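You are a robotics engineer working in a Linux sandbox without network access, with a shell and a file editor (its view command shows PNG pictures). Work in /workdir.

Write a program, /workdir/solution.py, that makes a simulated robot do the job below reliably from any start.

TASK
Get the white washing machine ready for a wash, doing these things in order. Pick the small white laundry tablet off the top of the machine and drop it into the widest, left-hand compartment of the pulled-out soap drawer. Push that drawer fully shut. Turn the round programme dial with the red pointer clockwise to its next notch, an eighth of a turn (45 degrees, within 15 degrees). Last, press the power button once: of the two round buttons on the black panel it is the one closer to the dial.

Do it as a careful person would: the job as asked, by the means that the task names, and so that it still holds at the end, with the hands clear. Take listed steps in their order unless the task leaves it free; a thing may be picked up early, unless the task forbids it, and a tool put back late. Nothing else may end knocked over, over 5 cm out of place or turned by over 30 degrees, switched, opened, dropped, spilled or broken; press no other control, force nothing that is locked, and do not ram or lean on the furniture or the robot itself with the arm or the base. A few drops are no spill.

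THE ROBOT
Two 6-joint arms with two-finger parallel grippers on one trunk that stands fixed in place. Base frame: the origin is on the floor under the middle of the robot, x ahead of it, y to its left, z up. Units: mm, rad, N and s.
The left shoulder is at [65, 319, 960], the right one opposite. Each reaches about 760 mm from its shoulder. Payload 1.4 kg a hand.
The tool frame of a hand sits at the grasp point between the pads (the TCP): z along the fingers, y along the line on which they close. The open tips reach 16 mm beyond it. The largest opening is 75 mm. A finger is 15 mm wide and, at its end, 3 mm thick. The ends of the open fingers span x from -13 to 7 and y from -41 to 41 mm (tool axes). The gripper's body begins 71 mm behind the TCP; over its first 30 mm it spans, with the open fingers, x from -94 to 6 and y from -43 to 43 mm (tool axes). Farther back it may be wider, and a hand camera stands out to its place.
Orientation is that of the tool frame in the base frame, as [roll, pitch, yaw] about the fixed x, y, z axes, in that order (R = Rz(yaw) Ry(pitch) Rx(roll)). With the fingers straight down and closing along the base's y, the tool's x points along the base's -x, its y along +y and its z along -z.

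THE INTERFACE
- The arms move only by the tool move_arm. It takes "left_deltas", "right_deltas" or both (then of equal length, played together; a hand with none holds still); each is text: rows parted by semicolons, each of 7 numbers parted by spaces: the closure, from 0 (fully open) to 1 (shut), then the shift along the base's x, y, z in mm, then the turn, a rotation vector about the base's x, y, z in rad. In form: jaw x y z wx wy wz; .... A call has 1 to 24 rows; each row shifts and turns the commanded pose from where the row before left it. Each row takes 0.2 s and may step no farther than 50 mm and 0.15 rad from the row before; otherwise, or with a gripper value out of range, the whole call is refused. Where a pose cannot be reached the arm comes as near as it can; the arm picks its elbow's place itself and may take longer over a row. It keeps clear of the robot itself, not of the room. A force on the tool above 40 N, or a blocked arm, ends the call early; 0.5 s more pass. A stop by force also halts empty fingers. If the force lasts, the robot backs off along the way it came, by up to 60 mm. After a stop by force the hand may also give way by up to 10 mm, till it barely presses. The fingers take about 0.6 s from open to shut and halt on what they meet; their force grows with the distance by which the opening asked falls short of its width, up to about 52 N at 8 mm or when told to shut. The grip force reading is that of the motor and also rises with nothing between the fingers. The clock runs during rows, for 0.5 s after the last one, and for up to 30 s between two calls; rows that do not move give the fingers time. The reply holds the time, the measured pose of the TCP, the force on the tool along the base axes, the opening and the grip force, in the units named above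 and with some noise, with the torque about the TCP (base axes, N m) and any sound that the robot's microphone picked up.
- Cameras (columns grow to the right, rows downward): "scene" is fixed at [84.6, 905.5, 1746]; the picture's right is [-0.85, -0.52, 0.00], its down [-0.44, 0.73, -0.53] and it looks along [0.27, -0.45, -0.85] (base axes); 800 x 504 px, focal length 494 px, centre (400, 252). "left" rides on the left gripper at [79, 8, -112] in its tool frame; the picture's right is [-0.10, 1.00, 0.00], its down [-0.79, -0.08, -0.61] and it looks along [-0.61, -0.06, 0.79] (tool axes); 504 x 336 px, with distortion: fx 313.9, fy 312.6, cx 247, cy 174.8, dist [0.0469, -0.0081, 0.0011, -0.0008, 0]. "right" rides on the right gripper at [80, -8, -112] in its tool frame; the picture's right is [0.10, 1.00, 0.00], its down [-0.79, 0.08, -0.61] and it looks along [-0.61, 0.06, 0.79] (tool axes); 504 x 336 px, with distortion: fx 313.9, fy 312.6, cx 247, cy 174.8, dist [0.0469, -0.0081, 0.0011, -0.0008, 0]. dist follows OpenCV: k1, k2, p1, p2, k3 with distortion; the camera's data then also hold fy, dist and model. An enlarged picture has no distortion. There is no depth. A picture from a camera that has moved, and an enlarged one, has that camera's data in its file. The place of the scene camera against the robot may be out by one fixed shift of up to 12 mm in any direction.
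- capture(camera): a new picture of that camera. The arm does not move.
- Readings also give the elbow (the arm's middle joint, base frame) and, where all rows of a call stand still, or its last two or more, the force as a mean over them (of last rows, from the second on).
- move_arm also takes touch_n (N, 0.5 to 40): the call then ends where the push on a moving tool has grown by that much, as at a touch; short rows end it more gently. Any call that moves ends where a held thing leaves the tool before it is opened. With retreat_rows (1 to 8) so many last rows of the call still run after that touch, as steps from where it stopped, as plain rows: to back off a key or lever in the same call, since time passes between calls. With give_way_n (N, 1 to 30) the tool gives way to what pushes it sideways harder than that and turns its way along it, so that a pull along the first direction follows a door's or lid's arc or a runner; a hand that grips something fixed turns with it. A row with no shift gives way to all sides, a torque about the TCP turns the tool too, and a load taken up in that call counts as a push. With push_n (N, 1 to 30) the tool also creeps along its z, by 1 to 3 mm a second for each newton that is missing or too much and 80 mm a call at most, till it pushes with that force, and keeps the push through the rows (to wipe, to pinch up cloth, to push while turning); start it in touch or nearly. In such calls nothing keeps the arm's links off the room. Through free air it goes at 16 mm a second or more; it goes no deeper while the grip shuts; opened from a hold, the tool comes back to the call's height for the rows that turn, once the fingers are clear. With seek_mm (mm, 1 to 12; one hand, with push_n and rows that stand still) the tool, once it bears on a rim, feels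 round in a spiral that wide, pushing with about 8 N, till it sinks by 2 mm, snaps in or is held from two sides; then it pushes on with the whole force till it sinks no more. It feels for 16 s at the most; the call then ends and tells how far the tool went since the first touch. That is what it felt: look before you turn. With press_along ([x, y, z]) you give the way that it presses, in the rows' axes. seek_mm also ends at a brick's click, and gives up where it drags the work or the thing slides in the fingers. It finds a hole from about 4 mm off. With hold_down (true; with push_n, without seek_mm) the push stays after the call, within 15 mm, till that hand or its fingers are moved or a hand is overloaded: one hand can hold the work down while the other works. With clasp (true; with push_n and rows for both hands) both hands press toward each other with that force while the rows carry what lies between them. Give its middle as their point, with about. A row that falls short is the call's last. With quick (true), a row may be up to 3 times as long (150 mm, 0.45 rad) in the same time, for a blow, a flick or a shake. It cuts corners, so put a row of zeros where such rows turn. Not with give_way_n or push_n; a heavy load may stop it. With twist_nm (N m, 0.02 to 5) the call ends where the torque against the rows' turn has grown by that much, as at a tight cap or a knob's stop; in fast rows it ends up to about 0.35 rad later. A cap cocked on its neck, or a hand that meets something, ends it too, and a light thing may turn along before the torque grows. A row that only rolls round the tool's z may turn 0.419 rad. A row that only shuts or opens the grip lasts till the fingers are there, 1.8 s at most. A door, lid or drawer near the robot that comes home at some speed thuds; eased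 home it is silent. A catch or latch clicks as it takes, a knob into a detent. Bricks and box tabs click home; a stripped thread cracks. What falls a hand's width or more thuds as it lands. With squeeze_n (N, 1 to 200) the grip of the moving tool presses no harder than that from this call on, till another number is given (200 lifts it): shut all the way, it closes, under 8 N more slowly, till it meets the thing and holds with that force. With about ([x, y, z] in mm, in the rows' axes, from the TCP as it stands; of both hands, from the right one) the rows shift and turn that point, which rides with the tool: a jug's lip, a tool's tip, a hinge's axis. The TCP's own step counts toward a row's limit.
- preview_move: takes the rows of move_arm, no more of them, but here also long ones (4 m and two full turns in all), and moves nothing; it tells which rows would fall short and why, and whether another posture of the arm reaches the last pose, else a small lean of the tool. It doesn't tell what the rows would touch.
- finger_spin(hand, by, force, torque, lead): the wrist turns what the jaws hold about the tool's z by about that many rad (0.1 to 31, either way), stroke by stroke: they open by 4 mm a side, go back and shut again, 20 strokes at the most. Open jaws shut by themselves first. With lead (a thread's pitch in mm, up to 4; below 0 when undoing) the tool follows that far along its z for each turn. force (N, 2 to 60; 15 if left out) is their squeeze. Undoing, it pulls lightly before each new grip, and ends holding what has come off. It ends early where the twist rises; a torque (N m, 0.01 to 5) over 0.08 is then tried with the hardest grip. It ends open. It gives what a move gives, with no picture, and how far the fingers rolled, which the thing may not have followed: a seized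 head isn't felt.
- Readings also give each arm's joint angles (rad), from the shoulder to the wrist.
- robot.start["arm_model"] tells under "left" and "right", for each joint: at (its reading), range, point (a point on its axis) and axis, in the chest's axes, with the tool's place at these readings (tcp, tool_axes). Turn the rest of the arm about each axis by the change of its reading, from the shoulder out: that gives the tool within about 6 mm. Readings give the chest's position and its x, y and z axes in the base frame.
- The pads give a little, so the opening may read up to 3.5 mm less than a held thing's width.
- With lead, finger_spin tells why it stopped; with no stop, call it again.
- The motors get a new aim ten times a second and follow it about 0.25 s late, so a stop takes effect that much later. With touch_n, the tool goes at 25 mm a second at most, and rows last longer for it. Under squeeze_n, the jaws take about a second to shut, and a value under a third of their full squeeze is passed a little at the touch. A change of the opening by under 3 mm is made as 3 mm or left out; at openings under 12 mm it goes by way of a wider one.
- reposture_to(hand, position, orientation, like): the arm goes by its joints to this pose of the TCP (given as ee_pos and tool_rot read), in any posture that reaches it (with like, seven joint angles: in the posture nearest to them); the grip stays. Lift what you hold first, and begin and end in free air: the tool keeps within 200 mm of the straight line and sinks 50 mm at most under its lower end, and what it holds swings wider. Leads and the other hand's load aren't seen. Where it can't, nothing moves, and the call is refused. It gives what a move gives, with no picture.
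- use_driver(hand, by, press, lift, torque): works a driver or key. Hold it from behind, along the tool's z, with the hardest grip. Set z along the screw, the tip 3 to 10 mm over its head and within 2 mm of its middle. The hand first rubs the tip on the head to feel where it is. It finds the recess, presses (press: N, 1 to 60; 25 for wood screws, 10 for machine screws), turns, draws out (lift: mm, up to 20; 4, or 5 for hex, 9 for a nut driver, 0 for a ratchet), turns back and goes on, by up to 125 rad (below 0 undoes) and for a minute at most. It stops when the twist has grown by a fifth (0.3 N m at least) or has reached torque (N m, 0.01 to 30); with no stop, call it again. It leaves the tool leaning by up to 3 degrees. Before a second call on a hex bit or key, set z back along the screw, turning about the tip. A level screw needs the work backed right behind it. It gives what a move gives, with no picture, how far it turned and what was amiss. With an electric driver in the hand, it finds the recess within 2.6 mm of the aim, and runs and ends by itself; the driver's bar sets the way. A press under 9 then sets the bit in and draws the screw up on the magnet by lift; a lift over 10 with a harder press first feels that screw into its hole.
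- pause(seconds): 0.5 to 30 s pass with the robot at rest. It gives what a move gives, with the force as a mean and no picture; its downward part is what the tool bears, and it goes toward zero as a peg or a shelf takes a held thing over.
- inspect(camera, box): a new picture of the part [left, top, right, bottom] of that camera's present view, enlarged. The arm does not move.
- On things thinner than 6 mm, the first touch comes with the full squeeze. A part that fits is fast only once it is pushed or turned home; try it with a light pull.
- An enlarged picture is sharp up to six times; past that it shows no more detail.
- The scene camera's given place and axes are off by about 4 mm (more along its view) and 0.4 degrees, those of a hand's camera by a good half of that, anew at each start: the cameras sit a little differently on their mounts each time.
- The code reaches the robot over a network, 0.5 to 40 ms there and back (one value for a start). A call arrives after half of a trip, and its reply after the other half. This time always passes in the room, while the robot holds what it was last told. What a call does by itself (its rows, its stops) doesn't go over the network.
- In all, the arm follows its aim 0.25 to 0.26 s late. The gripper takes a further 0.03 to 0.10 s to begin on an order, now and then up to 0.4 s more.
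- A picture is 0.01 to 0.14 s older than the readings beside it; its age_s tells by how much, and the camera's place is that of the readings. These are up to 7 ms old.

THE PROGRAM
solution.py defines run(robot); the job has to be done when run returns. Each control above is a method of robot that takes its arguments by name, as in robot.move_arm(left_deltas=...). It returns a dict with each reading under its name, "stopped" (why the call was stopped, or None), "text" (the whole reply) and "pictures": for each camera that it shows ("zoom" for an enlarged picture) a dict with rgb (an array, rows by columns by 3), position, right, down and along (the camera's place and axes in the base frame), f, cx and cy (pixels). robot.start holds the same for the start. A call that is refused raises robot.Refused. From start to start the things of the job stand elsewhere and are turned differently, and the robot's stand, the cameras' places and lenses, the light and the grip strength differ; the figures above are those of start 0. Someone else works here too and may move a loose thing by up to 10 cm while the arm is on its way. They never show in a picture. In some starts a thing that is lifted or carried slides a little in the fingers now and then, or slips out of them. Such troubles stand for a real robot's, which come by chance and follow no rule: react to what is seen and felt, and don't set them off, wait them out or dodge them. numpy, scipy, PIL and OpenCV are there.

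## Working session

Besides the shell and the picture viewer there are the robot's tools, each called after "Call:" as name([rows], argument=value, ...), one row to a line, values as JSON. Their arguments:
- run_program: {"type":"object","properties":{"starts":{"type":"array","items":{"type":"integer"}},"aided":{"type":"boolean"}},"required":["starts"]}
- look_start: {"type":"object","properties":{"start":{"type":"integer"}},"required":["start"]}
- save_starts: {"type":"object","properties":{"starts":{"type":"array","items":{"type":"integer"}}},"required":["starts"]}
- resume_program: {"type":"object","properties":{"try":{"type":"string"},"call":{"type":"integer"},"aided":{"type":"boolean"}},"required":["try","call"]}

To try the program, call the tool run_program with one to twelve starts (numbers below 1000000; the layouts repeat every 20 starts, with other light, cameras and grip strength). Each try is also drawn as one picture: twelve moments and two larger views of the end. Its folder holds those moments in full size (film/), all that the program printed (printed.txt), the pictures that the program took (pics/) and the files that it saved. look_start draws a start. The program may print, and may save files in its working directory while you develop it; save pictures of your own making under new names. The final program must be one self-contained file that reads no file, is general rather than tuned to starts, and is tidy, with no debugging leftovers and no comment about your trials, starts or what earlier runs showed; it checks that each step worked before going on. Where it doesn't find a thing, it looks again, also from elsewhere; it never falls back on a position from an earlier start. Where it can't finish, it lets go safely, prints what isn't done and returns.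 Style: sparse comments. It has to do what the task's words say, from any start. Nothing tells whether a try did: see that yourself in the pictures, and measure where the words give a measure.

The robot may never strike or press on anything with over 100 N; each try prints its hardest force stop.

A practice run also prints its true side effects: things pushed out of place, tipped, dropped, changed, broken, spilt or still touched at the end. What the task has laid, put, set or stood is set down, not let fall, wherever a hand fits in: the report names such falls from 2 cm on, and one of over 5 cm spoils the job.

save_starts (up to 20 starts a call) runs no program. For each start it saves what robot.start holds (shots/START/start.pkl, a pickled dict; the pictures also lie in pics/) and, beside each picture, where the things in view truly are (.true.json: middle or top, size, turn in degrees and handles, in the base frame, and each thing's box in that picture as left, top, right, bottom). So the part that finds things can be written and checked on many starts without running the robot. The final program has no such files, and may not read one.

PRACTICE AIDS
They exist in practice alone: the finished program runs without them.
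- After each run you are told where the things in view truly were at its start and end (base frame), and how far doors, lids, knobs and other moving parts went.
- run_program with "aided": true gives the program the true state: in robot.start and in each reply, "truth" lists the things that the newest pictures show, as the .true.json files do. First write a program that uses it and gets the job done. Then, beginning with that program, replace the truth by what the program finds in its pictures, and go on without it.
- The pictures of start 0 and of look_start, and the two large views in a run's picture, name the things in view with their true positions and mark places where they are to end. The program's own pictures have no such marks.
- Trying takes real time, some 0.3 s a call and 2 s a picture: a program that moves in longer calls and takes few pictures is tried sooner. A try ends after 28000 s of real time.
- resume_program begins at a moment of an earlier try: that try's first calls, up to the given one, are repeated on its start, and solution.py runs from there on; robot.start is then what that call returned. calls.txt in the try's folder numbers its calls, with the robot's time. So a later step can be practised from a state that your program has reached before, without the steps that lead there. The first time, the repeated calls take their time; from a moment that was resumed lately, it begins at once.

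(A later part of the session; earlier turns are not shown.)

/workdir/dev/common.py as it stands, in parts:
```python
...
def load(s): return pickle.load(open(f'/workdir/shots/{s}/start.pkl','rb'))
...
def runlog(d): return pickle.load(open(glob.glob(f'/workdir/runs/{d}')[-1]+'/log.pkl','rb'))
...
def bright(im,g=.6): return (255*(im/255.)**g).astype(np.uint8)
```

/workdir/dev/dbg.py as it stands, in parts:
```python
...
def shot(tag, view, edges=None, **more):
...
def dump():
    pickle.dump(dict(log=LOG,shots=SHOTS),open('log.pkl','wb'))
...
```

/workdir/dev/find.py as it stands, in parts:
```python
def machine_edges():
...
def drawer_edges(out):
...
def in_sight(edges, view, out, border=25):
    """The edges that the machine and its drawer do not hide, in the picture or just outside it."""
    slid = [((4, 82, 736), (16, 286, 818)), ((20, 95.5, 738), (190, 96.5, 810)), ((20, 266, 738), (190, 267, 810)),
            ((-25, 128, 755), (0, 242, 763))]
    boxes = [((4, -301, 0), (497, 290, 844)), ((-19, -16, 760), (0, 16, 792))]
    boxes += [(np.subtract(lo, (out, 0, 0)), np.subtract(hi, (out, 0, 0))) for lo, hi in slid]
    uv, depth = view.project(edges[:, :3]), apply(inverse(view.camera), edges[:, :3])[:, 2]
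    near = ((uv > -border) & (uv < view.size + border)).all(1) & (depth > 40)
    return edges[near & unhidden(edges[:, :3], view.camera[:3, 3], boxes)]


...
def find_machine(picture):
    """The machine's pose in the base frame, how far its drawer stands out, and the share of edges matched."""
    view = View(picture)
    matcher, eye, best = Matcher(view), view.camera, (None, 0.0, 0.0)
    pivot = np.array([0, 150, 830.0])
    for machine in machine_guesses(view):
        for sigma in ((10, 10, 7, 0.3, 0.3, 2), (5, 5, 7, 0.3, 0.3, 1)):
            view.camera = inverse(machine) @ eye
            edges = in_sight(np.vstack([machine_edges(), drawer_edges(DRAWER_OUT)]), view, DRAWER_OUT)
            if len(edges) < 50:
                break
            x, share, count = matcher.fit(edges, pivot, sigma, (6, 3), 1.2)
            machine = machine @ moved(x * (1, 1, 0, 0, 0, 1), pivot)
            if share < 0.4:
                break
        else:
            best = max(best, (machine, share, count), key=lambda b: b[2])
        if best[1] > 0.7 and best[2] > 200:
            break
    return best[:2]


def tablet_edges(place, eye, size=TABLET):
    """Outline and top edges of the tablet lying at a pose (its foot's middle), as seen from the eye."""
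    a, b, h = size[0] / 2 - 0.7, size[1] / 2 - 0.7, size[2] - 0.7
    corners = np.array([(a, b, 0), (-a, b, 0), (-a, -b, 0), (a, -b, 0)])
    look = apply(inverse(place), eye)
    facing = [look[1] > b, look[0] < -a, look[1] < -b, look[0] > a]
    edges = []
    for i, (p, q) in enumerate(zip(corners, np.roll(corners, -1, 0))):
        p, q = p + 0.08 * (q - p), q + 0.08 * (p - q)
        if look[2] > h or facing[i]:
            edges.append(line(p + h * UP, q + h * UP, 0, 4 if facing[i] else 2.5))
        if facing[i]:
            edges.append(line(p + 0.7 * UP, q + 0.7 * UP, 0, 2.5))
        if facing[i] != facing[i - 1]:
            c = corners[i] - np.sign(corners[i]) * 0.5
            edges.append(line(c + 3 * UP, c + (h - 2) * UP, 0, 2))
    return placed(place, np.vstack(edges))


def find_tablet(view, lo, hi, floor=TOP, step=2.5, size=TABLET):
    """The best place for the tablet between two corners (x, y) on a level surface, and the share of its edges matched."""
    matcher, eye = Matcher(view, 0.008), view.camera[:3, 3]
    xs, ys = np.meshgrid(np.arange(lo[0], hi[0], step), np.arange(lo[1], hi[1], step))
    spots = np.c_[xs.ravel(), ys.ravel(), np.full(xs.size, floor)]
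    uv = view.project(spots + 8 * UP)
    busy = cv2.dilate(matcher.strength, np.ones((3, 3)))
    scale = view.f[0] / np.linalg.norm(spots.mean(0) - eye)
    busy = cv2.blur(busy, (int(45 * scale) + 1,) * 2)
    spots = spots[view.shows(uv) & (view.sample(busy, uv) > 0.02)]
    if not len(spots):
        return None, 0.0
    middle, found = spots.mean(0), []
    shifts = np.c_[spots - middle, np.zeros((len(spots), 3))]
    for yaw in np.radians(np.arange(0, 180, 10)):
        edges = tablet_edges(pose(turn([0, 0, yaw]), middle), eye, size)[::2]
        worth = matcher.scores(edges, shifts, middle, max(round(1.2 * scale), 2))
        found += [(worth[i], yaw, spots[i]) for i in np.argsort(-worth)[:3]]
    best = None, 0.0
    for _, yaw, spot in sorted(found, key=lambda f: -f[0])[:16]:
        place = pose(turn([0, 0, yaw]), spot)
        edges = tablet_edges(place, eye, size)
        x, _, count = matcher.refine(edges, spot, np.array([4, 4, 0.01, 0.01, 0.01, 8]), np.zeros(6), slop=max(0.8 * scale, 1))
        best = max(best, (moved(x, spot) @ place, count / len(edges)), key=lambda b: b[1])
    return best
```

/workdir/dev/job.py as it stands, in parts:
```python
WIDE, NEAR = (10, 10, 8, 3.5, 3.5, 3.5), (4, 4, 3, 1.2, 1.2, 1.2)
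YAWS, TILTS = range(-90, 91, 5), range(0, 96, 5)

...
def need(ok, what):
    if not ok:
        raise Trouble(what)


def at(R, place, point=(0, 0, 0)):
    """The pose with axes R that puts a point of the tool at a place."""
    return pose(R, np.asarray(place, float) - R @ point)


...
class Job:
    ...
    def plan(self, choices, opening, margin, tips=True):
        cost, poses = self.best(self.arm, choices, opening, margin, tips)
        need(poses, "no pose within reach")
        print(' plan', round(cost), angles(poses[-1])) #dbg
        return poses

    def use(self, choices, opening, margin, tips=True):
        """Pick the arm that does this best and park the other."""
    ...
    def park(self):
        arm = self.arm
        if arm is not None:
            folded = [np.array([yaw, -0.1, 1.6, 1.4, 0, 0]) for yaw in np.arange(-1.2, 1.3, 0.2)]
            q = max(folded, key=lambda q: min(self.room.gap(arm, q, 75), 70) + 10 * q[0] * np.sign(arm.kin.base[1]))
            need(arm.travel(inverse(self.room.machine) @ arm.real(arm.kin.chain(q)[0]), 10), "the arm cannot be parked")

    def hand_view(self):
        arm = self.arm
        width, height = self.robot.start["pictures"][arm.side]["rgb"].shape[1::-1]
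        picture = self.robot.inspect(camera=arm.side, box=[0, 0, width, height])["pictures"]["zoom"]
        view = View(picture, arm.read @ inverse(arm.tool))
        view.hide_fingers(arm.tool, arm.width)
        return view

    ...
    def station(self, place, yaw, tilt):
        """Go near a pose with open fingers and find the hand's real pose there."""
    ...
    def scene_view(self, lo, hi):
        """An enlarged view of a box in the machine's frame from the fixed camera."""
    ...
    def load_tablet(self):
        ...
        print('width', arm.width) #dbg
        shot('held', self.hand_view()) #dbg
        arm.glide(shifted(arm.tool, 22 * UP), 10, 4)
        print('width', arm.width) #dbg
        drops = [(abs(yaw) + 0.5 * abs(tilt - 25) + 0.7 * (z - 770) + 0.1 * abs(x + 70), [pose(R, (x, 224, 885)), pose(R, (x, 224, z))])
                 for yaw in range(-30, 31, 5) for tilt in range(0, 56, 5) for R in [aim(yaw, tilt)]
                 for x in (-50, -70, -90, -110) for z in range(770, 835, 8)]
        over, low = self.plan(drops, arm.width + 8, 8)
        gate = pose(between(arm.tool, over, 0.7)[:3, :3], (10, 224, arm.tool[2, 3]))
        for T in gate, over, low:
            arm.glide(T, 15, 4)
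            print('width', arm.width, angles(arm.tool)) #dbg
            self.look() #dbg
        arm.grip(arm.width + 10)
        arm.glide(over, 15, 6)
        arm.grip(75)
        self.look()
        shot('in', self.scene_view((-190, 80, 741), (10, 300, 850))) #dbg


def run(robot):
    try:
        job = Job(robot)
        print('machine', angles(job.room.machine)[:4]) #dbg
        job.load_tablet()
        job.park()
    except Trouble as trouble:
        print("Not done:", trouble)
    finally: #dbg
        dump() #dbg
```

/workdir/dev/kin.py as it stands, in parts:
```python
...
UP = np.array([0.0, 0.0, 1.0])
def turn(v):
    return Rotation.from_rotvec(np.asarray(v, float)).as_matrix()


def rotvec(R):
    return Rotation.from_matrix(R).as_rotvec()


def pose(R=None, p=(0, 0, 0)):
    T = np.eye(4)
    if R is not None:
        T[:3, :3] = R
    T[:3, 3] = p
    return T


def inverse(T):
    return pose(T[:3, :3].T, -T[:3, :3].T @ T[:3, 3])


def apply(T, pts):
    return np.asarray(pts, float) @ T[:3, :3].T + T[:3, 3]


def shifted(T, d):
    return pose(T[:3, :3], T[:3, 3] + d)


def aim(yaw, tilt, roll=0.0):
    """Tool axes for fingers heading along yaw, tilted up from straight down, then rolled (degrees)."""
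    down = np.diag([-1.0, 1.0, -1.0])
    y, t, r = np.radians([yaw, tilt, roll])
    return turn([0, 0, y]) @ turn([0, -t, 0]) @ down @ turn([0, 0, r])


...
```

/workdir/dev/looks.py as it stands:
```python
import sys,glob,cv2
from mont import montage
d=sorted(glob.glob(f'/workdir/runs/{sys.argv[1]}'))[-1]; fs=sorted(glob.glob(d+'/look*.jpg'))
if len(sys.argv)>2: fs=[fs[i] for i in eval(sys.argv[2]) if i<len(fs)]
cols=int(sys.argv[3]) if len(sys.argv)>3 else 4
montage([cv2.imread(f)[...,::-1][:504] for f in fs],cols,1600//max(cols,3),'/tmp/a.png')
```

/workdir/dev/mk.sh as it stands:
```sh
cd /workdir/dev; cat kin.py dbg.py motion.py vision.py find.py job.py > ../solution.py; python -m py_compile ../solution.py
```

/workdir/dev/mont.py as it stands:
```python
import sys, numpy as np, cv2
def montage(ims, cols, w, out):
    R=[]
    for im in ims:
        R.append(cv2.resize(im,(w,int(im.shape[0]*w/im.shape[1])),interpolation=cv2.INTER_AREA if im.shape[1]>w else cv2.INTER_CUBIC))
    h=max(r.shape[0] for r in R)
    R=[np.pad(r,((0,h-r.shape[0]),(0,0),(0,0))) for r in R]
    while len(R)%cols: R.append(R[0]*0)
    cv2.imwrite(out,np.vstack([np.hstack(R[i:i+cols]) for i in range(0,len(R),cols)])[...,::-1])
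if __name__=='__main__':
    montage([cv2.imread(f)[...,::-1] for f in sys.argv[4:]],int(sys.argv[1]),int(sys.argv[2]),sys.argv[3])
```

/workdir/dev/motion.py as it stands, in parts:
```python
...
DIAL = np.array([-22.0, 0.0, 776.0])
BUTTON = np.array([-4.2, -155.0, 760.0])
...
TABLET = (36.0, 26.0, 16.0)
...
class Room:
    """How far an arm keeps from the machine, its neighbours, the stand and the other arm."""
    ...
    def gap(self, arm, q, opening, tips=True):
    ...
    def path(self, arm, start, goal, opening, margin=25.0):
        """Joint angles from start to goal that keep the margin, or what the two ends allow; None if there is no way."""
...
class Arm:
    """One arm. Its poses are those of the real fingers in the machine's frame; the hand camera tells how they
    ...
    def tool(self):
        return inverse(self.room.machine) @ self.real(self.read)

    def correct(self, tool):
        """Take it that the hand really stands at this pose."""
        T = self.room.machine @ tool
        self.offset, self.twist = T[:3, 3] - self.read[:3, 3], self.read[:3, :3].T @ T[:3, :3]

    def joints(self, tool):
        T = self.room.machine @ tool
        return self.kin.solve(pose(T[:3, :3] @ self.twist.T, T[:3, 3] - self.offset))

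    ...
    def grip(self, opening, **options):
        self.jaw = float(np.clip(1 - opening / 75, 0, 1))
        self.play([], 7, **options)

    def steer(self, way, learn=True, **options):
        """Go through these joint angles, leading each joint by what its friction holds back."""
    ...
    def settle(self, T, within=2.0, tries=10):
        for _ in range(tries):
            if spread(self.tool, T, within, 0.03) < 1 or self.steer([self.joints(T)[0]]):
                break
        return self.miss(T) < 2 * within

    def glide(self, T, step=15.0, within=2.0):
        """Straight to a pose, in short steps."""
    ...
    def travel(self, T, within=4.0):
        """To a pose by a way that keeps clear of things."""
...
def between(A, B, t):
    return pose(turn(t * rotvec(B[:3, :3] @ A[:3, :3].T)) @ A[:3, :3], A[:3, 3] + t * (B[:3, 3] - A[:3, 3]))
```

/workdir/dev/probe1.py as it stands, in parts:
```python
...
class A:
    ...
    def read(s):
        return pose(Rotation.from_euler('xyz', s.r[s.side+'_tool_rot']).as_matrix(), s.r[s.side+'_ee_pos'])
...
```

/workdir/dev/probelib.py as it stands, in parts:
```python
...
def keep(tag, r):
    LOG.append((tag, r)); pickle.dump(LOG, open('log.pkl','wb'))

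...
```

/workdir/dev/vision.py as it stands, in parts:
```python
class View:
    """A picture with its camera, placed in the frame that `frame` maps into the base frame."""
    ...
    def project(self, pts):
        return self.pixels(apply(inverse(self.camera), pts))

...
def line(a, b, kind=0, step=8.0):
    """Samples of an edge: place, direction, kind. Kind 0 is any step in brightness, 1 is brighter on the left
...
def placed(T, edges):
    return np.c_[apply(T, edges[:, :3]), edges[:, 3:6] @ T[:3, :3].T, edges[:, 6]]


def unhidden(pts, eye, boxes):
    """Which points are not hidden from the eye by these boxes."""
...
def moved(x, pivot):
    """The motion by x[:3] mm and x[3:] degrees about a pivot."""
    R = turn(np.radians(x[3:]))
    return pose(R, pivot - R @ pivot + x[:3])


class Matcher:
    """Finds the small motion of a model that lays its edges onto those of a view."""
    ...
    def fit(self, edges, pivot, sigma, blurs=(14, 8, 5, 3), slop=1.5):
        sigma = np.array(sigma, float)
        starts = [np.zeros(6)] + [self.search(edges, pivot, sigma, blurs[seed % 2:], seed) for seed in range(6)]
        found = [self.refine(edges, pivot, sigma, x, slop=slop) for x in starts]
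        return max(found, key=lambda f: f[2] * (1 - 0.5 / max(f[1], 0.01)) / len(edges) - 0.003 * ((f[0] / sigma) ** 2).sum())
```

Call:
run_program(starts=[8], aided=true)

```text
start 8: the program ran to its end; ended at 59 s after 59 calls; force stops 0; side effects: none; picture: runs/009_start8/film.png
truly, at the start (base frame, mm): laundry tablet middle [691.0, 402.0, 858.0], turned 71.0 degrees; washing machine soap drawer inside top [587.0, 384.0, 741.0], turned -90.0 degrees; washing machine soap drawer middle [564.0, 341.0, 770.0], slid to 190.0 (shut 0.0, open 200.0); washing machine program dial middle [663.0, 160.0, 776.0], turned to 0.0 degrees (shut 0.0, open 315.0); washing machine power button middle [671.0, 5.0, 760.0], slid to -0.0 (shut 0.0, open 2.0); washing machine start button middle [671.0, -100.0, 760.0], slid to -0.0 (shut 0.0, open 2.0)
truly, at the end (base frame, mm): laundry tablet middle [581.0, 384.0, 749.0], turned 101.0 degrees; washing machine soap drawer inside top [587.0, 384.0, 741.0], turned -90.0 degrees; washing machine soap drawer middle [564.0, 341.0, 770.0], slid to 189.9 (shut 0.0, open 200.0); washing machine program dial middle [663.0, 160.0, 776.0], turned to 0.0 degrees (shut 0.0, open 315.0); washing machine power button middle [671.0, 5.0, 760.0], slid to -0.0 (shut 0.0, open 2.0); washing machine start button middle [671.0, -100.0, 760.0], slid to -0.0 (shut 0.0, open 2.0)
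truly, parts that move: washing machine soap drawer slides from 0 (shut) to 200 (open) mm: 190 at the start, 189.9 to 190 on the way, 189.9 at the end; washing machine program dial turns from 0 (shut) to 315 (open) degrees: 0 at the start, 0 to 0 on the way, 0 at the end; washing machine power button slides from 0 (shut) to 2 (open) mm: -0 at the start, -0 to -0 on the way, -0 at the end; washing machine start button slides from 0 (shut) to 2 (open) mm: -0 at the start, -0 to -0 on the way, -0 at the end; washing machine door turns from 0 (shut) to 130 (open) degrees: 0 at the start, 0 to 0 on the way, 0 at the end
machine [658.6 160.4   0.    0.1]
 scene tablet 0.8129487991095264 [ 18.1 241.8 850.   72.9]
 use left [34. inf]
 plan 0 [-80. 224. 905.  -0.  30.   0.]
  look 1 0.8 123 by [-17.3  -1.1   1.5] [ 0.2 -0.9  0.6] at [-98.8 223.4 904.9   0.7  30.3   0.2]
 plan 21 [ 10.4 244.  866.3 -16.   49.    0. ]
  look 2 0.77 77 by [-1.5 -0.9 -1. ] [ 0.1  0.2 -0. ] at [ -6.  246.8 908.1 -15.8  48.9   0.4]
  tablet 0.8 [ 13.2 242.1 850.   68.7]
  tablet 0.81 [ 14.4 241.8 849.5  68.1]
 plan 22 [  6.8 244.5 865.7 -20.   49.    0. ]
  look 4 0.69 79 by [-0.1  0.5  0.2] [ 0.1  0.1 -0.1] at [ -6.3 251.1 898.1 -20.   49.1  -0.1]
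  tablet 0.81 [ 16.  241.8 849.5  76.8]
  tablet 0.81 [ 18.5 239.6 848.5  75.9]
 plan 21 [ 10.8 241.2 865.2 -12.   46.    0. ]
True [ 11.2 241.4 864.6 -11.8  45.9   0.3]
  look 6 0.64 50 by [-0.5  3.1  0.5] [-0.   0.   0.1] at [ 10.7 244.5 865.2 -11.7  45.9   0.3]
  tablet 0.85 [ 25.2 239.2 848.5  59.6]
  tablet 0.8 [ 24.7 239.3 848.6  59.6]
width 33.7
width 33.7
 plan 24 [-90. 224. 802.  -0.  25.   0.]
width 33.7 [-30.  216.8 882.8  -3.6  30.6  -0.5]
  look 9 0.3 29 by [ 3.8 -1.3  5.2] [-1.8 -2.5  0.4] at [-26.2 215.5 888.   -3.2  33.3  -2.1]
width 33.7 [-89.3 223.8 886.6  -0.   24.9   0. ]
  look 10 0.73 84 by [ 0.9 -2.   0.9] [ 0.  -0.4  0.1] at [-88.4 221.9 887.5   0.1  25.3   0. ]
width 33.7 [-89.8 223.8 802.9   0.2  24.9  -0. ]
  look 11 0.66 35 by [0.2 0.3 0.5] [-0.1 -0.1 -0.1] at [-89.5 224.1 803.4   0.1  25.   -0.1]
  look 12 0.74 87 by [ 0.1  0.2 -1.2] [ 0.   0.1 -0. ] at [-90.3 224.4 881.4  -0.1  24.7   0.1]
```

```bash
cd /workdir/dev; python looks.py '009*'
```

```text
(no output)
```

View /tmp/a.png

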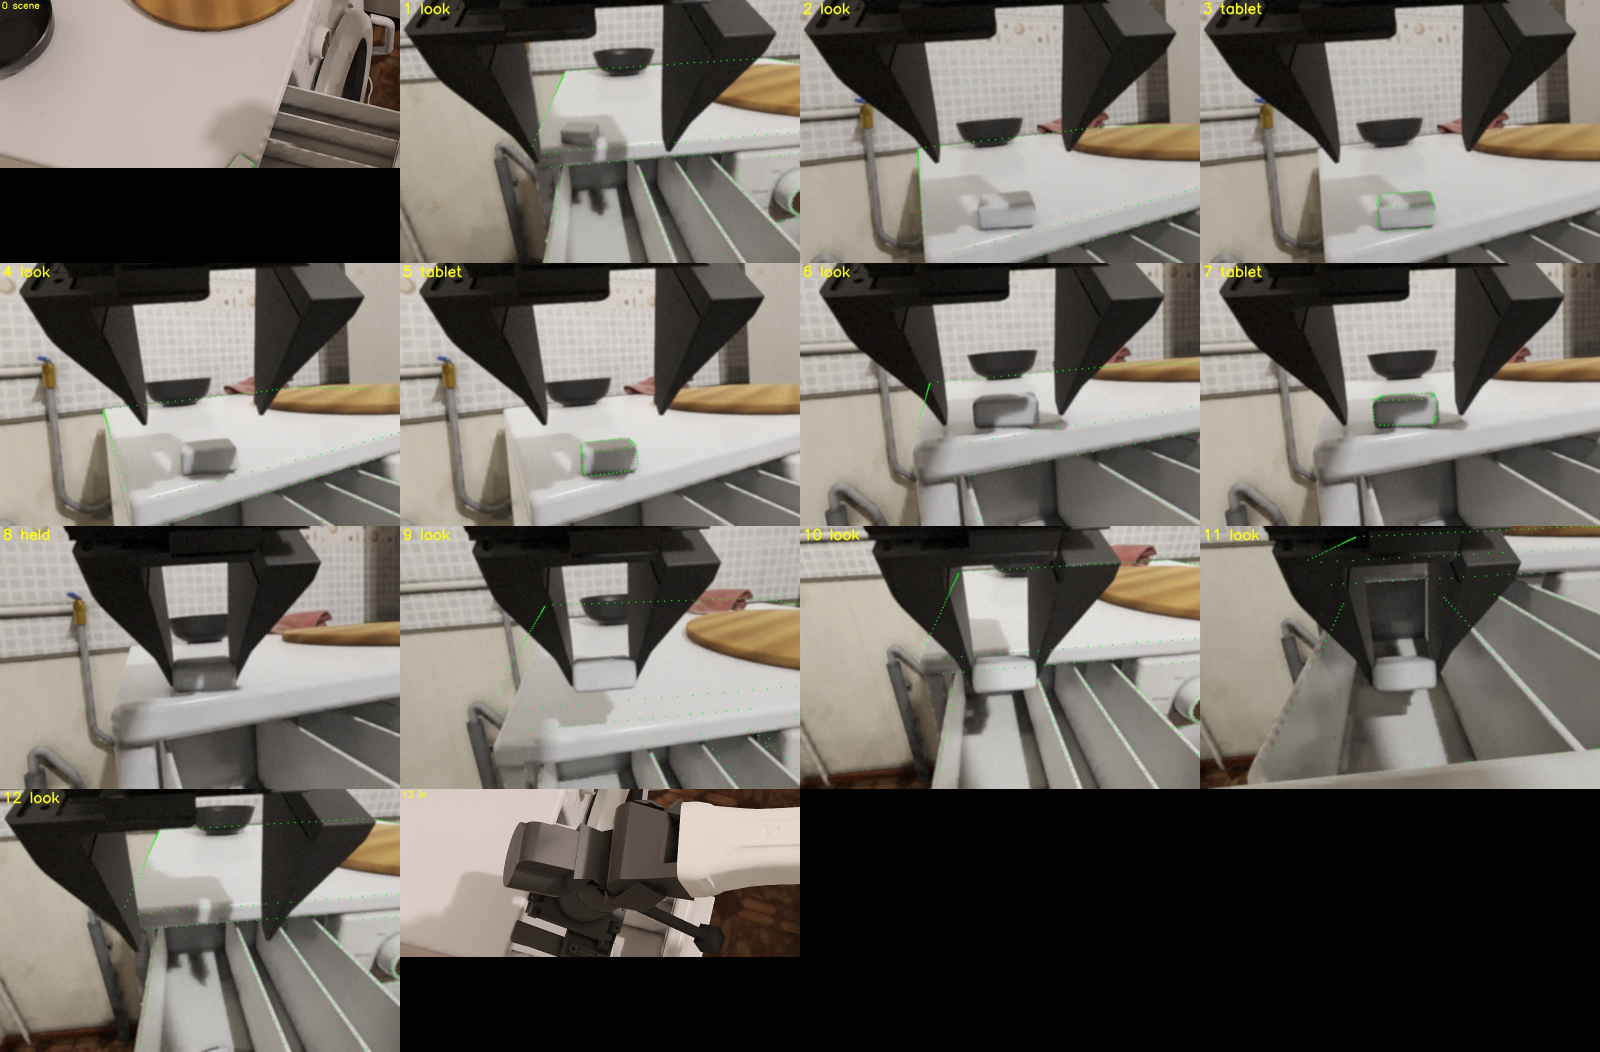

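```bash
cd /workdir/dev; cat > lib.py <<'E'
from common import *
for f in ('motion','vision','find','job'): exec(open(f'/workdir/dev/{f}.py').read())
def mkview(d):
    v=View.__new__(View); v.__dict__.update(d); return v
def angles(T):
    z=T[:3,2]; y=T[:3,1]
    return np.r_[T[:3,3], np.degrees([np.arctan2(-y[0],y[1]), np.arccos(-z[2]), np.arcsin(y[2])])]
def over(v,edges,s=1.5,box=None):
    im=cv2.resize(bright(v.rgb,.8),None,fx=s,fy=s,interpolation=cv2.INTER_CUBIC)
    if edges is not None:
        for u in v.project(edges[:,:3]):
            if abs(u).max()<3000: cv2.circle(im,(int((u[0]+.5)*s),int((u[1]+.5)*s)),1,(0,255,0),-1)
    if box is not None:
        c=(v.project(box[0])*s).astype(int); r=int(box[1]*s); im=np.pad(im,((r,r),(r,r),(0,0)))[c[1]:c[1]+2*r,c[0]:c[0]+2*r]
    return im[::-1,::-1] if v.size[0]<600 else im
E
python - <<'E'
from lib import *
L=runlog('009*')
for i,l in enumerate(L['log']):
    if 14<=i<=38: print(i,l['time'],angles(l['tool']).round(1),np.degrees(l['q'][1:4]).round(1),np.degrees(l['sag'][1:4]).round(1),np.degrees(l['band'][1:4]).round(1),l['width'])
S=L['shots']
s=S[9]; v=mkview(s['view']); v.camera=s['before']@inverse(s['tool'])@v.camera
e=in_sight(np.vstack([machine_edges(),drawer_edges(190)]),v,190,40)
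x,sh,n=Matcher(v).fit(e,s['before'][:3,3],WIDE); print(x,sh,n)
ims=[over(mkview(S[i]['view']),None,4,(S[7]['tablet'][:3,3]+8*UP,65)) for i in (1,3,5,7)]+[over(v,e),over(v,placed(moved(x,s['before'][:3,3]),e))]
montage(ims,4,400,'/tmp/a.png')
E
```

```text
14 26.9 [ -6.4 231.1 868.9  -7.6  36.4  -1.1] [72.1  6.9 67. ] [ 0.1 -1.1  0.6] [0.8 0.6 0.2] 33.7
15 27.6 [-13.2 227.6 866.8  -5.5  33.9  -0.7] [75.3  0.  72.6] [ 1.  -3.4  1.5] [1.3 1.7 0.7] 33.7
16 28.3 [-38.3 216.1 862.3  -3.3  27.7  -0.9] [70.   9.7 73.9] [ 0.3 -3.4  1.6] [0.9 1.7 0.8] 33.7
17 29.0 [-48.5 214.8 850.3  -3.5  24.8  -2.3] [72.3  7.1 77.5] [ 1.9 -3.4  2.6] [0.1 1.7 1.3] 33.7
18 29.7 [-40.6 216.2 841.6  -3.4  25.9  -1.5] [73.9  6.2 75.5] [ 2.4 -3.4  2.1] [0.4 1.7 1. ] 33.7
19 30.4 [-46.3 214.9 846.5  -3.4  24.7  -1.8] [74.5  3.5 78.8] [ 2.2 -3.4  2.5] [0.3 1.7 0.9] 33.7
20 31.1 [-35.7 215.7 857.6  -3.5  27.7  -1.1] [73.7  3.4 76.7] [ 1.8 -3.4  1.3] [0.5 1.7 0.2] 33.7
21 31.8 [-34.7 218.2 854.6  -3.3  27.9  -1.2] [73.7  4.1 75.8] [ 1.7 -3.4  1.2] [0.6 1.7 0.3] 33.7
22 32.5 [-36.3 216.6 857.4  -3.5  27.5  -1.2] [75.3  0.  78.6] [ 1.6 -3.4  1.4] [0.6 1.7 0.2] 33.7
23 33.2 [-33.7 217.6 862.3  -3.4  28.4  -1.1] [74.9  0.  78.1] [ 0.8 -3.4  0.4] [1.1 1.7 0. ] 33.7
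24 33.9 [-25.8 218.3 878.   -3.5  31.1  -0.4] [73.5  0.  76.7] [ 0.2 -3.4 -0.4] [1.4 1.7 0.4] 33.7
25 34.7 [-34.3 217.5 847.7  -3.4  27.6  -1.2] [74.   4.9 74.9] [ 0.2 -3.4 -0.6] [1.4 1.7 0.5] 33.7
26 35.4 [-30.  216.8 882.8  -3.6  30.6  -0.5] [70.1  5.7 74.9] [-0.1 -3.4  0. ] [1.4 1.7 0.2] 33.7
27 36.6 [-37.5 218.6 876.8  -2.8  29.9  -0.7] [64.6 17.8 69.1] [ 1.5 -3.4  0.6] [0.5 1.7 0.5] 33.7
28 37.3 [-54.3 218.2 877.9  -2.4  28.   -0.6] [59.5 26.8 67. ] [ 0.8 -2.8  0.9] [0.9 1.7 0.4] 33.7
29 38.0 [-62.6 221.  887.9  -1.4  27.8  -0.1] [56.3 30.5 66.5] [ 0.6 -3.   1. ] [1.  1.6 0.3] 33.7
30 38.7 [-76.1 223.7 886.   -0.7  26.1  -0.1] [53.9 35.  66.1] [ 0.4 -2.3  0.8] [1.1 1.7 0.4] 33.7
31 39.4 [-88.2 224.4 888.9  -0.   25.7   0.2] [50.1 41.  64.1] [ 0.1 -1.5  0.4] [1.3 1.7 0.7] 33.7
32 40.1 [-89.3 223.8 886.6  -0.   24.9   0. ] [50.9 40.  65.2] [ 0.2 -1.5  0.5] [1.2 1.7 0.6] 33.7
33 41.4 [-91.6 221.7 866.6  -0.   24.6  -0.1] [51.2 44.1 61.5] [ 0.1 -1.1  0.2] [1.1 1.6 0.4] 33.7
34 42.1 [-90.1 222.1 856.5   0.2  24.6  -0.1] [51.9 44.9 59.9] [ 0.1 -1.7  0.5] [1.1 1.3 0.3] 33.7
35 42.8 [-88.6 222.3 844.7   0.1  25.1  -0.1] [52.3 47.1 56.8] [-0.1 -1.5  0.2] [1.  1.4 0.4] 33.7
36 43.5 [-90.2 223.3 829.9  -0.2  25.    0.2] [52.8 49.6 54. ] [-0.2 -1.3  0.1] [1.  1.5 0.4] 33.7
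37 44.3 [-90.4 222.8 814.7   0.1  25.    0. ] [53.7 51.4 51.2] [-0.2 -1.4  0.2] [1.  1.5 0.4] 33.7
38 45.0 [-89.8 223.8 802.9   0.2  24.9  -0. ] [55.  51.8 49.7] [-0.2 -1.6  0.3] [1.  1.4 0.3] 33.7
[-14.43  -2.56 -21.     0.09   5.56   0.26] 0.7011879411836515 61.704538824161325
```

View /tmp/a.png

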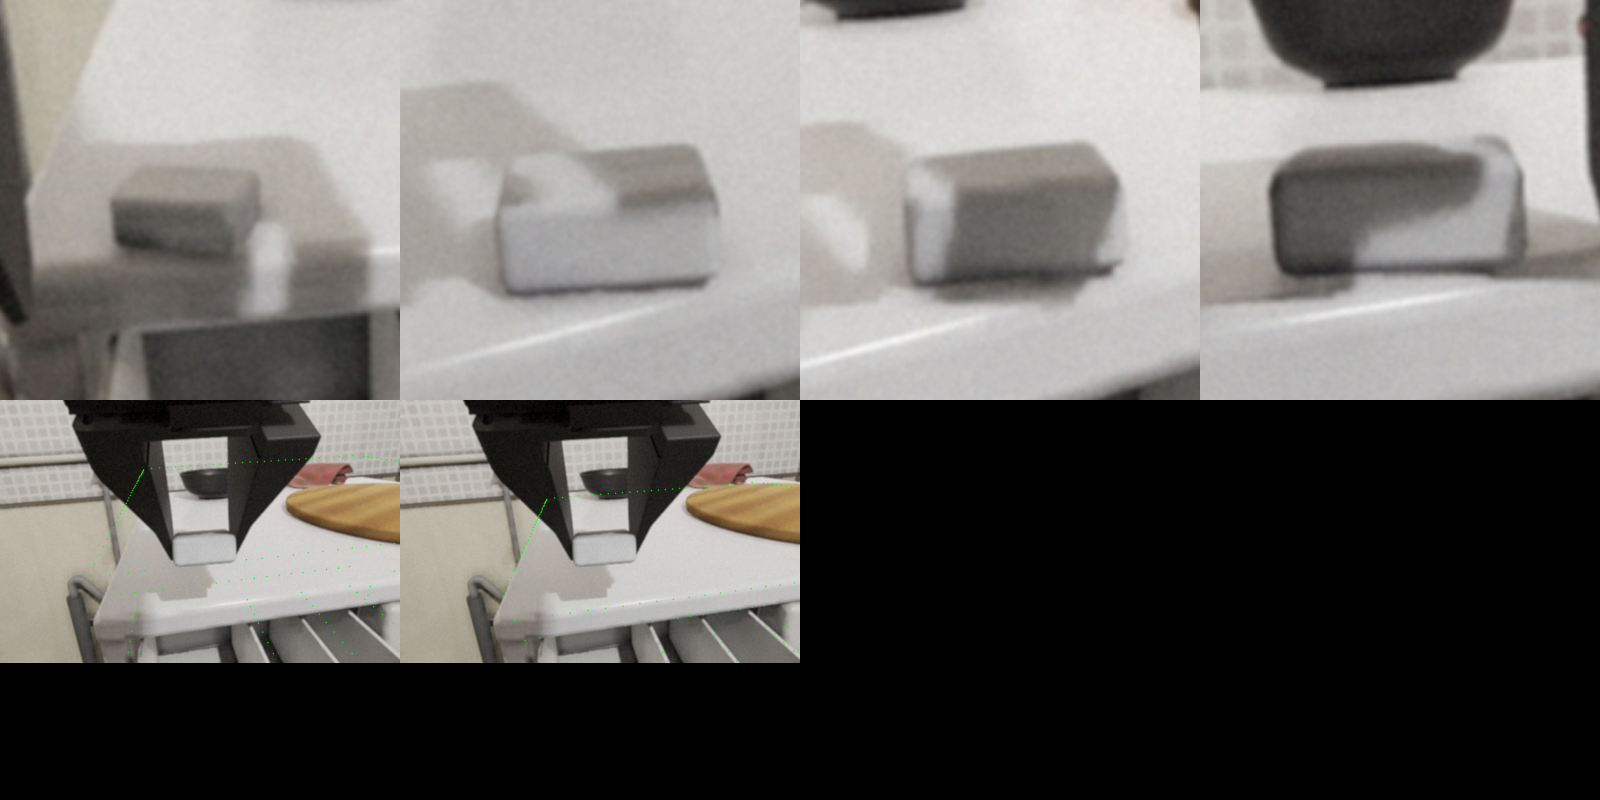

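```bash
cd /workdir/dev; python - <<'E'
s=open('find.py').read()
i=s.index('def tablet_edges'); j=s.index('def find_tablet')
s=s[:i]+'''def tablet_edges(place, eye, round_by=2.5):
    """Outline and top edges of the tablet lying at a pose (its foot's middle), as seen from the eye."""
    half, middle = np.array(TABLET) / 2 - round_by, UP * TABLET[2] / 2
    look, edges = apply(inverse(place), eye) - middle, []
    for along in range(3):
        d, u, v = np.roll(np.eye(3), -along, 0)
        for a, b in ((u, v), (-u, v), (u, -v), (-u, -v)):
            spine = (a + b) * half
            facing = [(look - spine) @ n > round_by for n in (a, b)]
            if facing[0] != facing[1]:
                out = np.cross(d, look - spine)
                out, step = out * np.sign(out @ (b if facing[0] else a)), 2.5
            elif facing[0] and along < 2:
                out, step = a + b, 5.0
            else:
                continue
            spine = middle + spine + round_by * out / np.linalg.norm(out)
            edges.append(line(spine - d * half, spine + d * half, 0, step * (0.7 if along == 2 else 1)))
    return placed(place, np.vstack(edges))


'''+s[j:].replace(', size=TABLET','').replace(', size)',')')
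open('find.py','w').write(s)
E
python - <<'E'
from lib import *
S=runlog('009*')['shots']; ims=[]
for r in (1.5,2.5,3.5):
  for i in (1,3,5,7):
    v=mkview(S[i]['view']); m=Matcher(v,.008); t=pose(turn([0,0,np.radians(71)]),(19.3,242,850))
    for k in range(2):
        e=tablet_edges(t,v.camera[:3,3],r)
        x,sh,n=m.fit(e,t[:3,3],(8,8,3,.5,.5,3),(6,3),1.3); t=moved(x,t[:3,3])@t
    print(r,i,angles(t).round(1),round(sh,2))
    if r==2.5: ims.append(over(v,tablet_edges(t,v.camera[:3,3],r),4,(t[:3,3]+8*UP,65)))
montage(ims,4,400,'/tmp/a.png')
E
```

```text
1.5 1 [ 19.2 242.5 847.8  71.3 180.    0. ] 0.83
1.5 3 [ 19.3 239.8 847.2  70.8 179.9   0.1] 0.84
1.5 5 [ 21.2 239.  847.3  70.4 179.9   0.1] 0.8
1.5 7 [ 20.  240.2 848.5  71.5 180.    0. ] 0.85
2.5 1 [ 19.  242.1 848.2  71.8 180.   -0. ] 0.87
2.5 3 [ 16.7 240.6 848.3  70.8 179.9  -0. ] 0.87
2.5 5 [ 18.2 240.1 848.3  70.8 179.9   0.1] 0.79
2.5 7 [ 18.3 240.7 849.   71.2 180.    0. ] 0.84
3.5 1 [ 16.8 241.9 849.3  71.9 180.   -0. ] 0.89
3.5 3 [ 14.5 241.3 849.1  70.8 179.9  -0.1] 0.88
3.5 5 [ 16.2 240.9 849.1  71.2 180.    0. ] 0.8
3.5 7 [ 16.4 241.2 849.4  70.9 180.    0. ] 0.85
```

View /tmp/a.png

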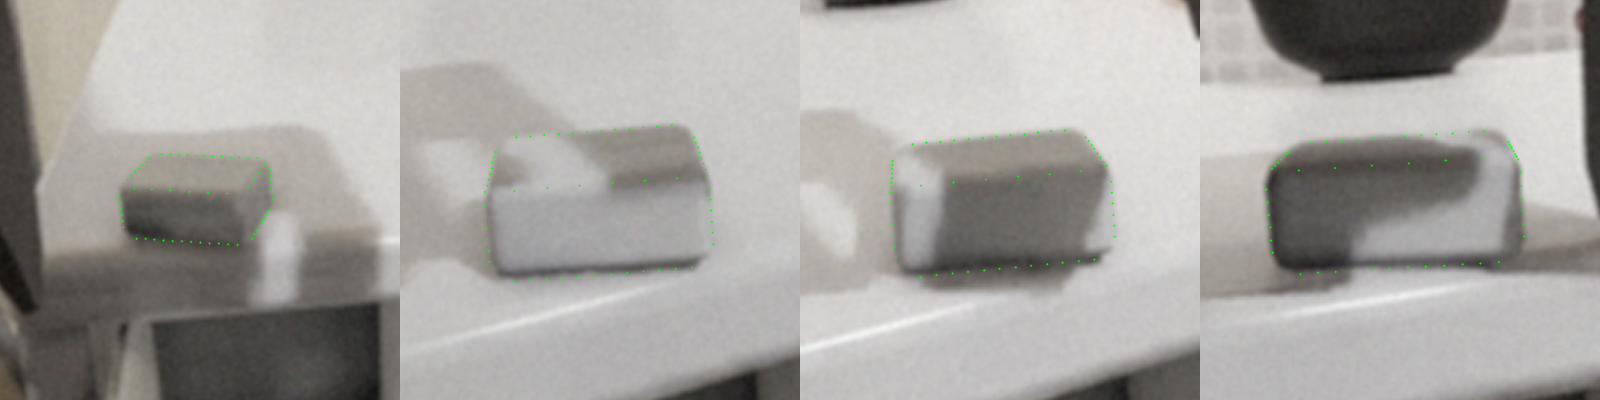

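```bash
cd /workdir/dev; python - <<'E'
s=open('find.py').read()
s=s.replace("""            edges.append(line(spine - d * half, spine + d * half, 0, step * (0.7 if along == 2 else 1)))""",
"""            step *= (0.7 if along == 2 else 1) * np.linalg.norm(look) / np.linalg.norm(np.cross(d, look))
            edges.append(line(spine - d * half, spine + d * half, 0, step))""")
s=s.replace("""    return edges[near & unhidden(edges[:, :3], view.camera[:3, 3], boxes)]""",
"""    keep = np.flatnonzero(near & unhidden(edges[:, :3], view.camera[:3, 3], boxes))
    return edges[keep[np.sort(np.unique(uv[keep] // (view.f[0] / 130), axis=0, return_index=True)[1])]]""")
s=s.replace("""The machine's pose in the base frame, how far its drawer stands out, and the share of edges matched.""","""The machine's pose in the base frame and the share of its edges matched.""")
open('find.py','w').write(s)
s=open('job.py').read()
i=s.index("        gate = pose(between"); j=s.index("        arm.grip(arm.width + 10)")
s=s[:i]+'''        here = arm.tool
        gate = self.plan([(t, [pose(between(here, over, t / 10)[:3, :3], (min(here[0, 3], 25), 224, here[2, 3]))]) for t in range(-3, 6)], arm.width, 8)[0]
        for T in gate, over, low:
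            arm.glide(T, 15, 4)
            print('width', arm.width, angles(arm.tool)) #dbg
'''+s[j:]
i=s.index("def run(robot)")
s=s[:i].rstrip()+'''

    def shut_drawer(self):
        room = self.room
        arm = self.arm
        arm.jaw = 1.0
        out = room.out
        choices = [(abs(yaw) + 0.5 * abs(tilt - 70), [at(R, (x, 185, 797), TIP) for x in (-out - 25, -out - 2)])
                   for yaw in range(-60, 61, 10) for tilt in range(0, 91, 5) for R in [aim(yaw, tilt)] if arm.joints(at(R, (15, 185, 797), TIP))[1] > 10]
        before, touch = self.plan(choices, 0, 10, False)
        need(arm.travel(before), "the way is blocked")
        for x in list(range(35, 206, 15)) + list(range(208, 250, 3)):
            stopped = arm.steer([arm.joints(shifted(before, (x, 0, 0)))[0]], learn=False)
            print(x, angles(arm.tool), arm.force) #dbg
            if stopped or arm.force[0] < -30:
                break
        room.out = 0
        arm.glide(shifted(arm.tool, (-40, 0, 0)), 20, 5)
        self.station((-110, 130, 830), 0, 60)

    def turn_dial(self):
        def holds():
            for tilt in range(55, 101, 5):
                for yaw in range(-20, 21, 10):
                    for first in range(-90, 46, 15):
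                        Rs = [turn([np.radians(first + d), 0, 0]) @ aim(yaw, tilt) for d in (0, 50)]
                        poses = [at(R, DIAL + (11, 0, 0), (-1, 0, 11)) for R in Rs]
                        yield abs(tilt - 85) + 2 * abs(yaw) + 0.2 * abs(first + 10), [shifted(poses[0], (-40, 0, 0))] + poses

        self.use(holds(), 70, 10, False)
        arm = self.arm
        self.station((-120, -20, 810), 0, 65)
        before, hold, turned = self.plan(holds(), 70, 10, False)
        need(arm.travel(before), "the way is blocked")
        self.look()
        arm.glide(hold, 10)
        self.look()
        arm.settle(hold)
        arm.grip(0, squeeze_n=30)
        print('width', arm.width) #dbg
        start = arm.tool
        for a in range(5, 51, 5):
            arm.steer([arm.joints(moved(np.array([0, 0, 0, a, 0, 0]), DIAL) @ start)[0]], learn=False)
            print(a, np.degrees(rotvec(arm.tool[:3, :3] @ start[:3, :3].T)), arm.tool[:3, 3], arm.force, arm.reply[arm.side + '_wrist_torque'], arm.width) #dbg
            shot('turn', self.hand_view()) if a % 15 == 0 else 0 #dbg
        arm.grip(75)
        arm.glide(shifted(arm.tool, (-40, 0, 0)), 15, 4)
        self.look()

    def press_power(self):
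        def presses():
            for tilt in range(55, 101, 5):
                for yaw in range(-30, 31, 5):
                    R = aim(yaw, tilt)
                    T = at(R, BUTTON, (-1 - 5 * np.clip((90 - tilt) / 12, -1, 1), 0, 16))
                    yield abs(tilt - 80) + abs(yaw), [shifted(T, (-35, 0, 0)), T]

        self.use(presses(), 75, 10, False)
        arm = self.arm
        self.station((-130, -120, 810), 0, 65)
        before, touch = self.plan(presses(), 75, 10, False)
        need(arm.travel(before), "the way is blocked")
        self.look()
        arm.glide(shifted(touch, (-15, 0, 0)), 10)
        self.look()
        arm.grip(0, squeeze_n=15)
        arm.glide(shifted(touch, (-5, 0, 0)), 10, 1.5)
        shot('near', self.hand_view()) #dbg
        for x in range(-2, 25, 2):
            stopped = arm.steer([arm.joints(shifted(touch, (x, 0, 0)))[0]], learn=False)
            print(x, arm.tool[:3, 3] - touch[:3, 3], angles(arm.tool)[3:], arm.force) #dbg
            if stopped or arm.force[0] < -28:
                break
        shot('pressed', self.hand_view()) #dbg
        shot('pressed', self.scene_view(BUTTON - 30, BUTTON + 30)) #dbg
        arm.glide(before, 20, 5)
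        arm.grip(75)
        self.look()


def run(robot):
    try:
        job = Job(robot)
        print('machine', angles(job.room.machine)[:4]) #dbg
        job.load_tablet()
        job.shut_drawer()
        job.turn_dial()
        job.press_power()
        job.park()
    except Trouble as trouble:
        print("Not done:", trouble)
    finally: #dbg
        dump() #dbg
'''
s=s.replace("YAWS, TILTS = range(-90, 91, 5), range(0, 96, 5)","TIP = (-3, 0, 16)")
open('job.py','w').write(s)
E
sh mk.sh
```

```text
(no output)
```

Call:
run_program(starts=[8], aided=true)

```text
start 8: the program ran to its end; ended at 52 s after 50 calls; force stops 0; side effects: none; picture: runs/010_start8/film.png
truly, at the start (base frame, mm): laundry tablet middle [691.0, 402.0, 858.0], turned 71.0 degrees; washing machine soap drawer inside top [587.0, 384.0, 741.0], turned -90.0 degrees; washing machine soap drawer middle [564.0, 341.0, 770.0], slid to 190.0 (shut 0.0, open 200.0); washing machine program dial middle [663.0, 160.0, 776.0], turned to 0.0 degrees (shut 0.0, open 315.0); washing machine power button middle [671.0, 5.0, 760.0], slid to -0.0 (shut 0.0, open 2.0); washing machine start button middle [671.0, -100.0, 760.0], slid to -0.0 (shut 0.0, open 2.0)
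truly, at the end (base frame, mm): laundry tablet middle [575.0, 386.0, 749.0], turned 97.0 degrees; washing machine soap drawer middle [564.0, 341.0, 770.0], slid to 189.9 (shut 0.0, open 200.0); washing machine program dial middle [663.0, 160.0, 776.0], turned to 0.0 degrees (shut 0.0, open 315.0); washing machine power button middle [671.0, 5.0, 760.0], slid to -0.0 (shut 0.0, open 2.0); washing machine start button middle [671.0, -100.0, 760.0], slid to -0.0 (shut 0.0, open 2.0); round wooden board middle [844.0, 61.0, 858.0], turned -60.0 degrees
truly, parts that move: washing machine soap drawer slides from 0 (shut) to 200 (open) mm: 190 at the start, 189.9 to 190 on the way, 189.9 at the end; washing machine program dial turns from 0 (shut) to 315 (open) degrees: 0 at the start, 0 to 0 on the way, 0 at the end; washing machine power button slides from 0 (shut) to 2 (open) mm: -0 at the start, -0 to -0 on the way, -0 at the end; washing machine start button slides from 0 (shut) to 2 (open) mm: -0 at the start, -0 to -0 on the way, -0 at the end; washing machine door turns from 0 (shut) to 130 (open) degrees: 0 at the start, 0 to 0 on the way, 0 at the end
machine [658.7 160.4   0.    0.1]
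 scene tablet 0.7859685344312071 [ 18.  241.7 850.   70.6]
 use left [34. inf]
 plan 0 [-80. 224. 905.  -0.  30.   0.]
  look 1 0.79 118 by [-17.5  -1.2   1.4] [ 0.2 -0.9  0.5] at [-98.8 223.4 904.8   0.6  30.3   0.3]
 plan 21 [ 10.4 244.4 866.3 -20.   49.    0. ]
  look 2 0.68 71 by [-1.7 -0.  -0.7] [0.2 0.2 0.1] at [ -5.3 250.  908.6 -19.7  48.9   0.2]
  tablet 0.78 [ 12.7 241.3 850.   64.3]
  tablet 0.79 [ 15.4 240.9 848.8  65.8]
 plan 23 [  7.9 244.2 864.6 -24.   52.    0. ]
  look 4 0.68 82 by [ 1.7 -3.6 -1.2] [ 0.3 -0.  -0. ] at [ -4.9 246.3 894.2 -24.1  51.9   0.3]
  tablet 0.87 [ 17.2 237.8 848.8  68.8]
  tablet 0.88 [ 19.1 236.6 848.1  69.6]
 plan 21 [ 11.6 239.4 864.4 -20.   49.    0. ]
True [ 12.  239.9 864.3 -19.8  48.7   0. ]
  look 6 0.7 68 by [ 0.6  1.9 -0.2] [-0.4 -0.8  0.4] at [ 12.6 241.9 864.1 -19.5  49.6  -0. ]
  tablet 0.82 [ 23.1 236.2 848.1  76.2]
  tablet 0.79 [ 23.1 236.1 847.5  75. ]
width 33.7
width 33.7
 plan 24 [-90. 224. 802.  -0.  25.   0.]
 plan -3 [ 13.5 224.  889.1 -25.   57.2   1.8]
width 33.7 [ 13.  223.7 888.4 -24.8  56.8   2. ]
width 33.7 [-89.9 223.6 885.9   0.1  24.8   0.2]
width 33.7 [-91.  224.2 799.4  -0.   24.9  -0.1]
  look 9 0.72 86 by [-0.7  2.8  0.9] [-0.3  0.3 -0.1] at [-91.2 226.7 885.4  -0.2  24.5  -0.4]
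 plan 2 [-208.1  185.   799.7   -0.    70.     0. ]
Not done: the way is blocked
```

```bash
cd /workdir/dev; python - <<'E'
from lib import *
L=runlog('010*')
for i,l in enumerate(L['log'][-5:]):
    print(i,l['time'],angles(l['tool']).round(1),np.degrees(l['q']).round(1),np.degrees(l['sag']).round(1),np.degrees(l['band']).round(1),l['width'])
class R: start=load(8)
M=pose(turn([0,0,.002]),(658.7,160.4,0)); room=Room(M); arms=[Arm(R,s,room) for s in ('left','right')]; a=arms[0]
l=L['log'][-1]; a.read=l['read']; a.q=l['q']; a.correct(l['tool'])
T=at(aim(0,70),(-215,185,797),TIP); q=a.joints(T)[0]; print(np.degrees(q),room.gap(a,q,0),room.gap(a,a.q,0))
t=time.time(); w=room.path(a,a.q,q,0); print(w,time.time()-t)
E
```

```text
0 46.3 [-90.  224.7 843.2   0.   25.2   0. ] [10.2 52.2 47.  57.6 -5.   9.7] [-0.  -0.1 -0.3  0.1  0.  -0. ] [0.2 0.7 0.3 0.2 0.4 0.4] 43.7
1 47.0 [-90.3 223.4 854.2  -0.   24.8   0. ] [10.1 52.  44.6 60.5 -4.9  9.6] [-0.1 -0.1 -0.3  0.1  0.  -0. ] [0.2 0.7 0.3 0.3 0.4 0.4] 43.7
2 47.7 [-89.6 223.7 872.2  -0.1  24.9   0. ] [10.1 51.6 41.4 64.  -5.   9.7] [-0.  -0.2 -0.2  0.1 -0.  -0. ] [0.2 0.8 0.2 0.3 0.4 0.4] 43.7
3 48.4 [-90.6 224.1 884.8  -0.1  24.8   0. ] [10.2 51.3 39.  66.8 -5.   9.8] [-0.  -0.3  0.1 -0.1 -0.  -0. ] [0.2 0.9 0.1 0.1 0.4 0.4] 43.7
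4 50.9 [-90.5 223.9 884.5  -0.1  24.8  -0.1] [10.2 51.4 39.  66.8 -5.1  9.8] [-0.  -0.3  0.1 -0.2 -0.  -0.1] [0.2 0.9 0.1 0.1 0.4 0.4] 74.6
[ 11.48  32.99 142.83 -63.89 -11.56   4.65] 21.548185510841957 65.70436880647458
None 3.8224334716796875
```

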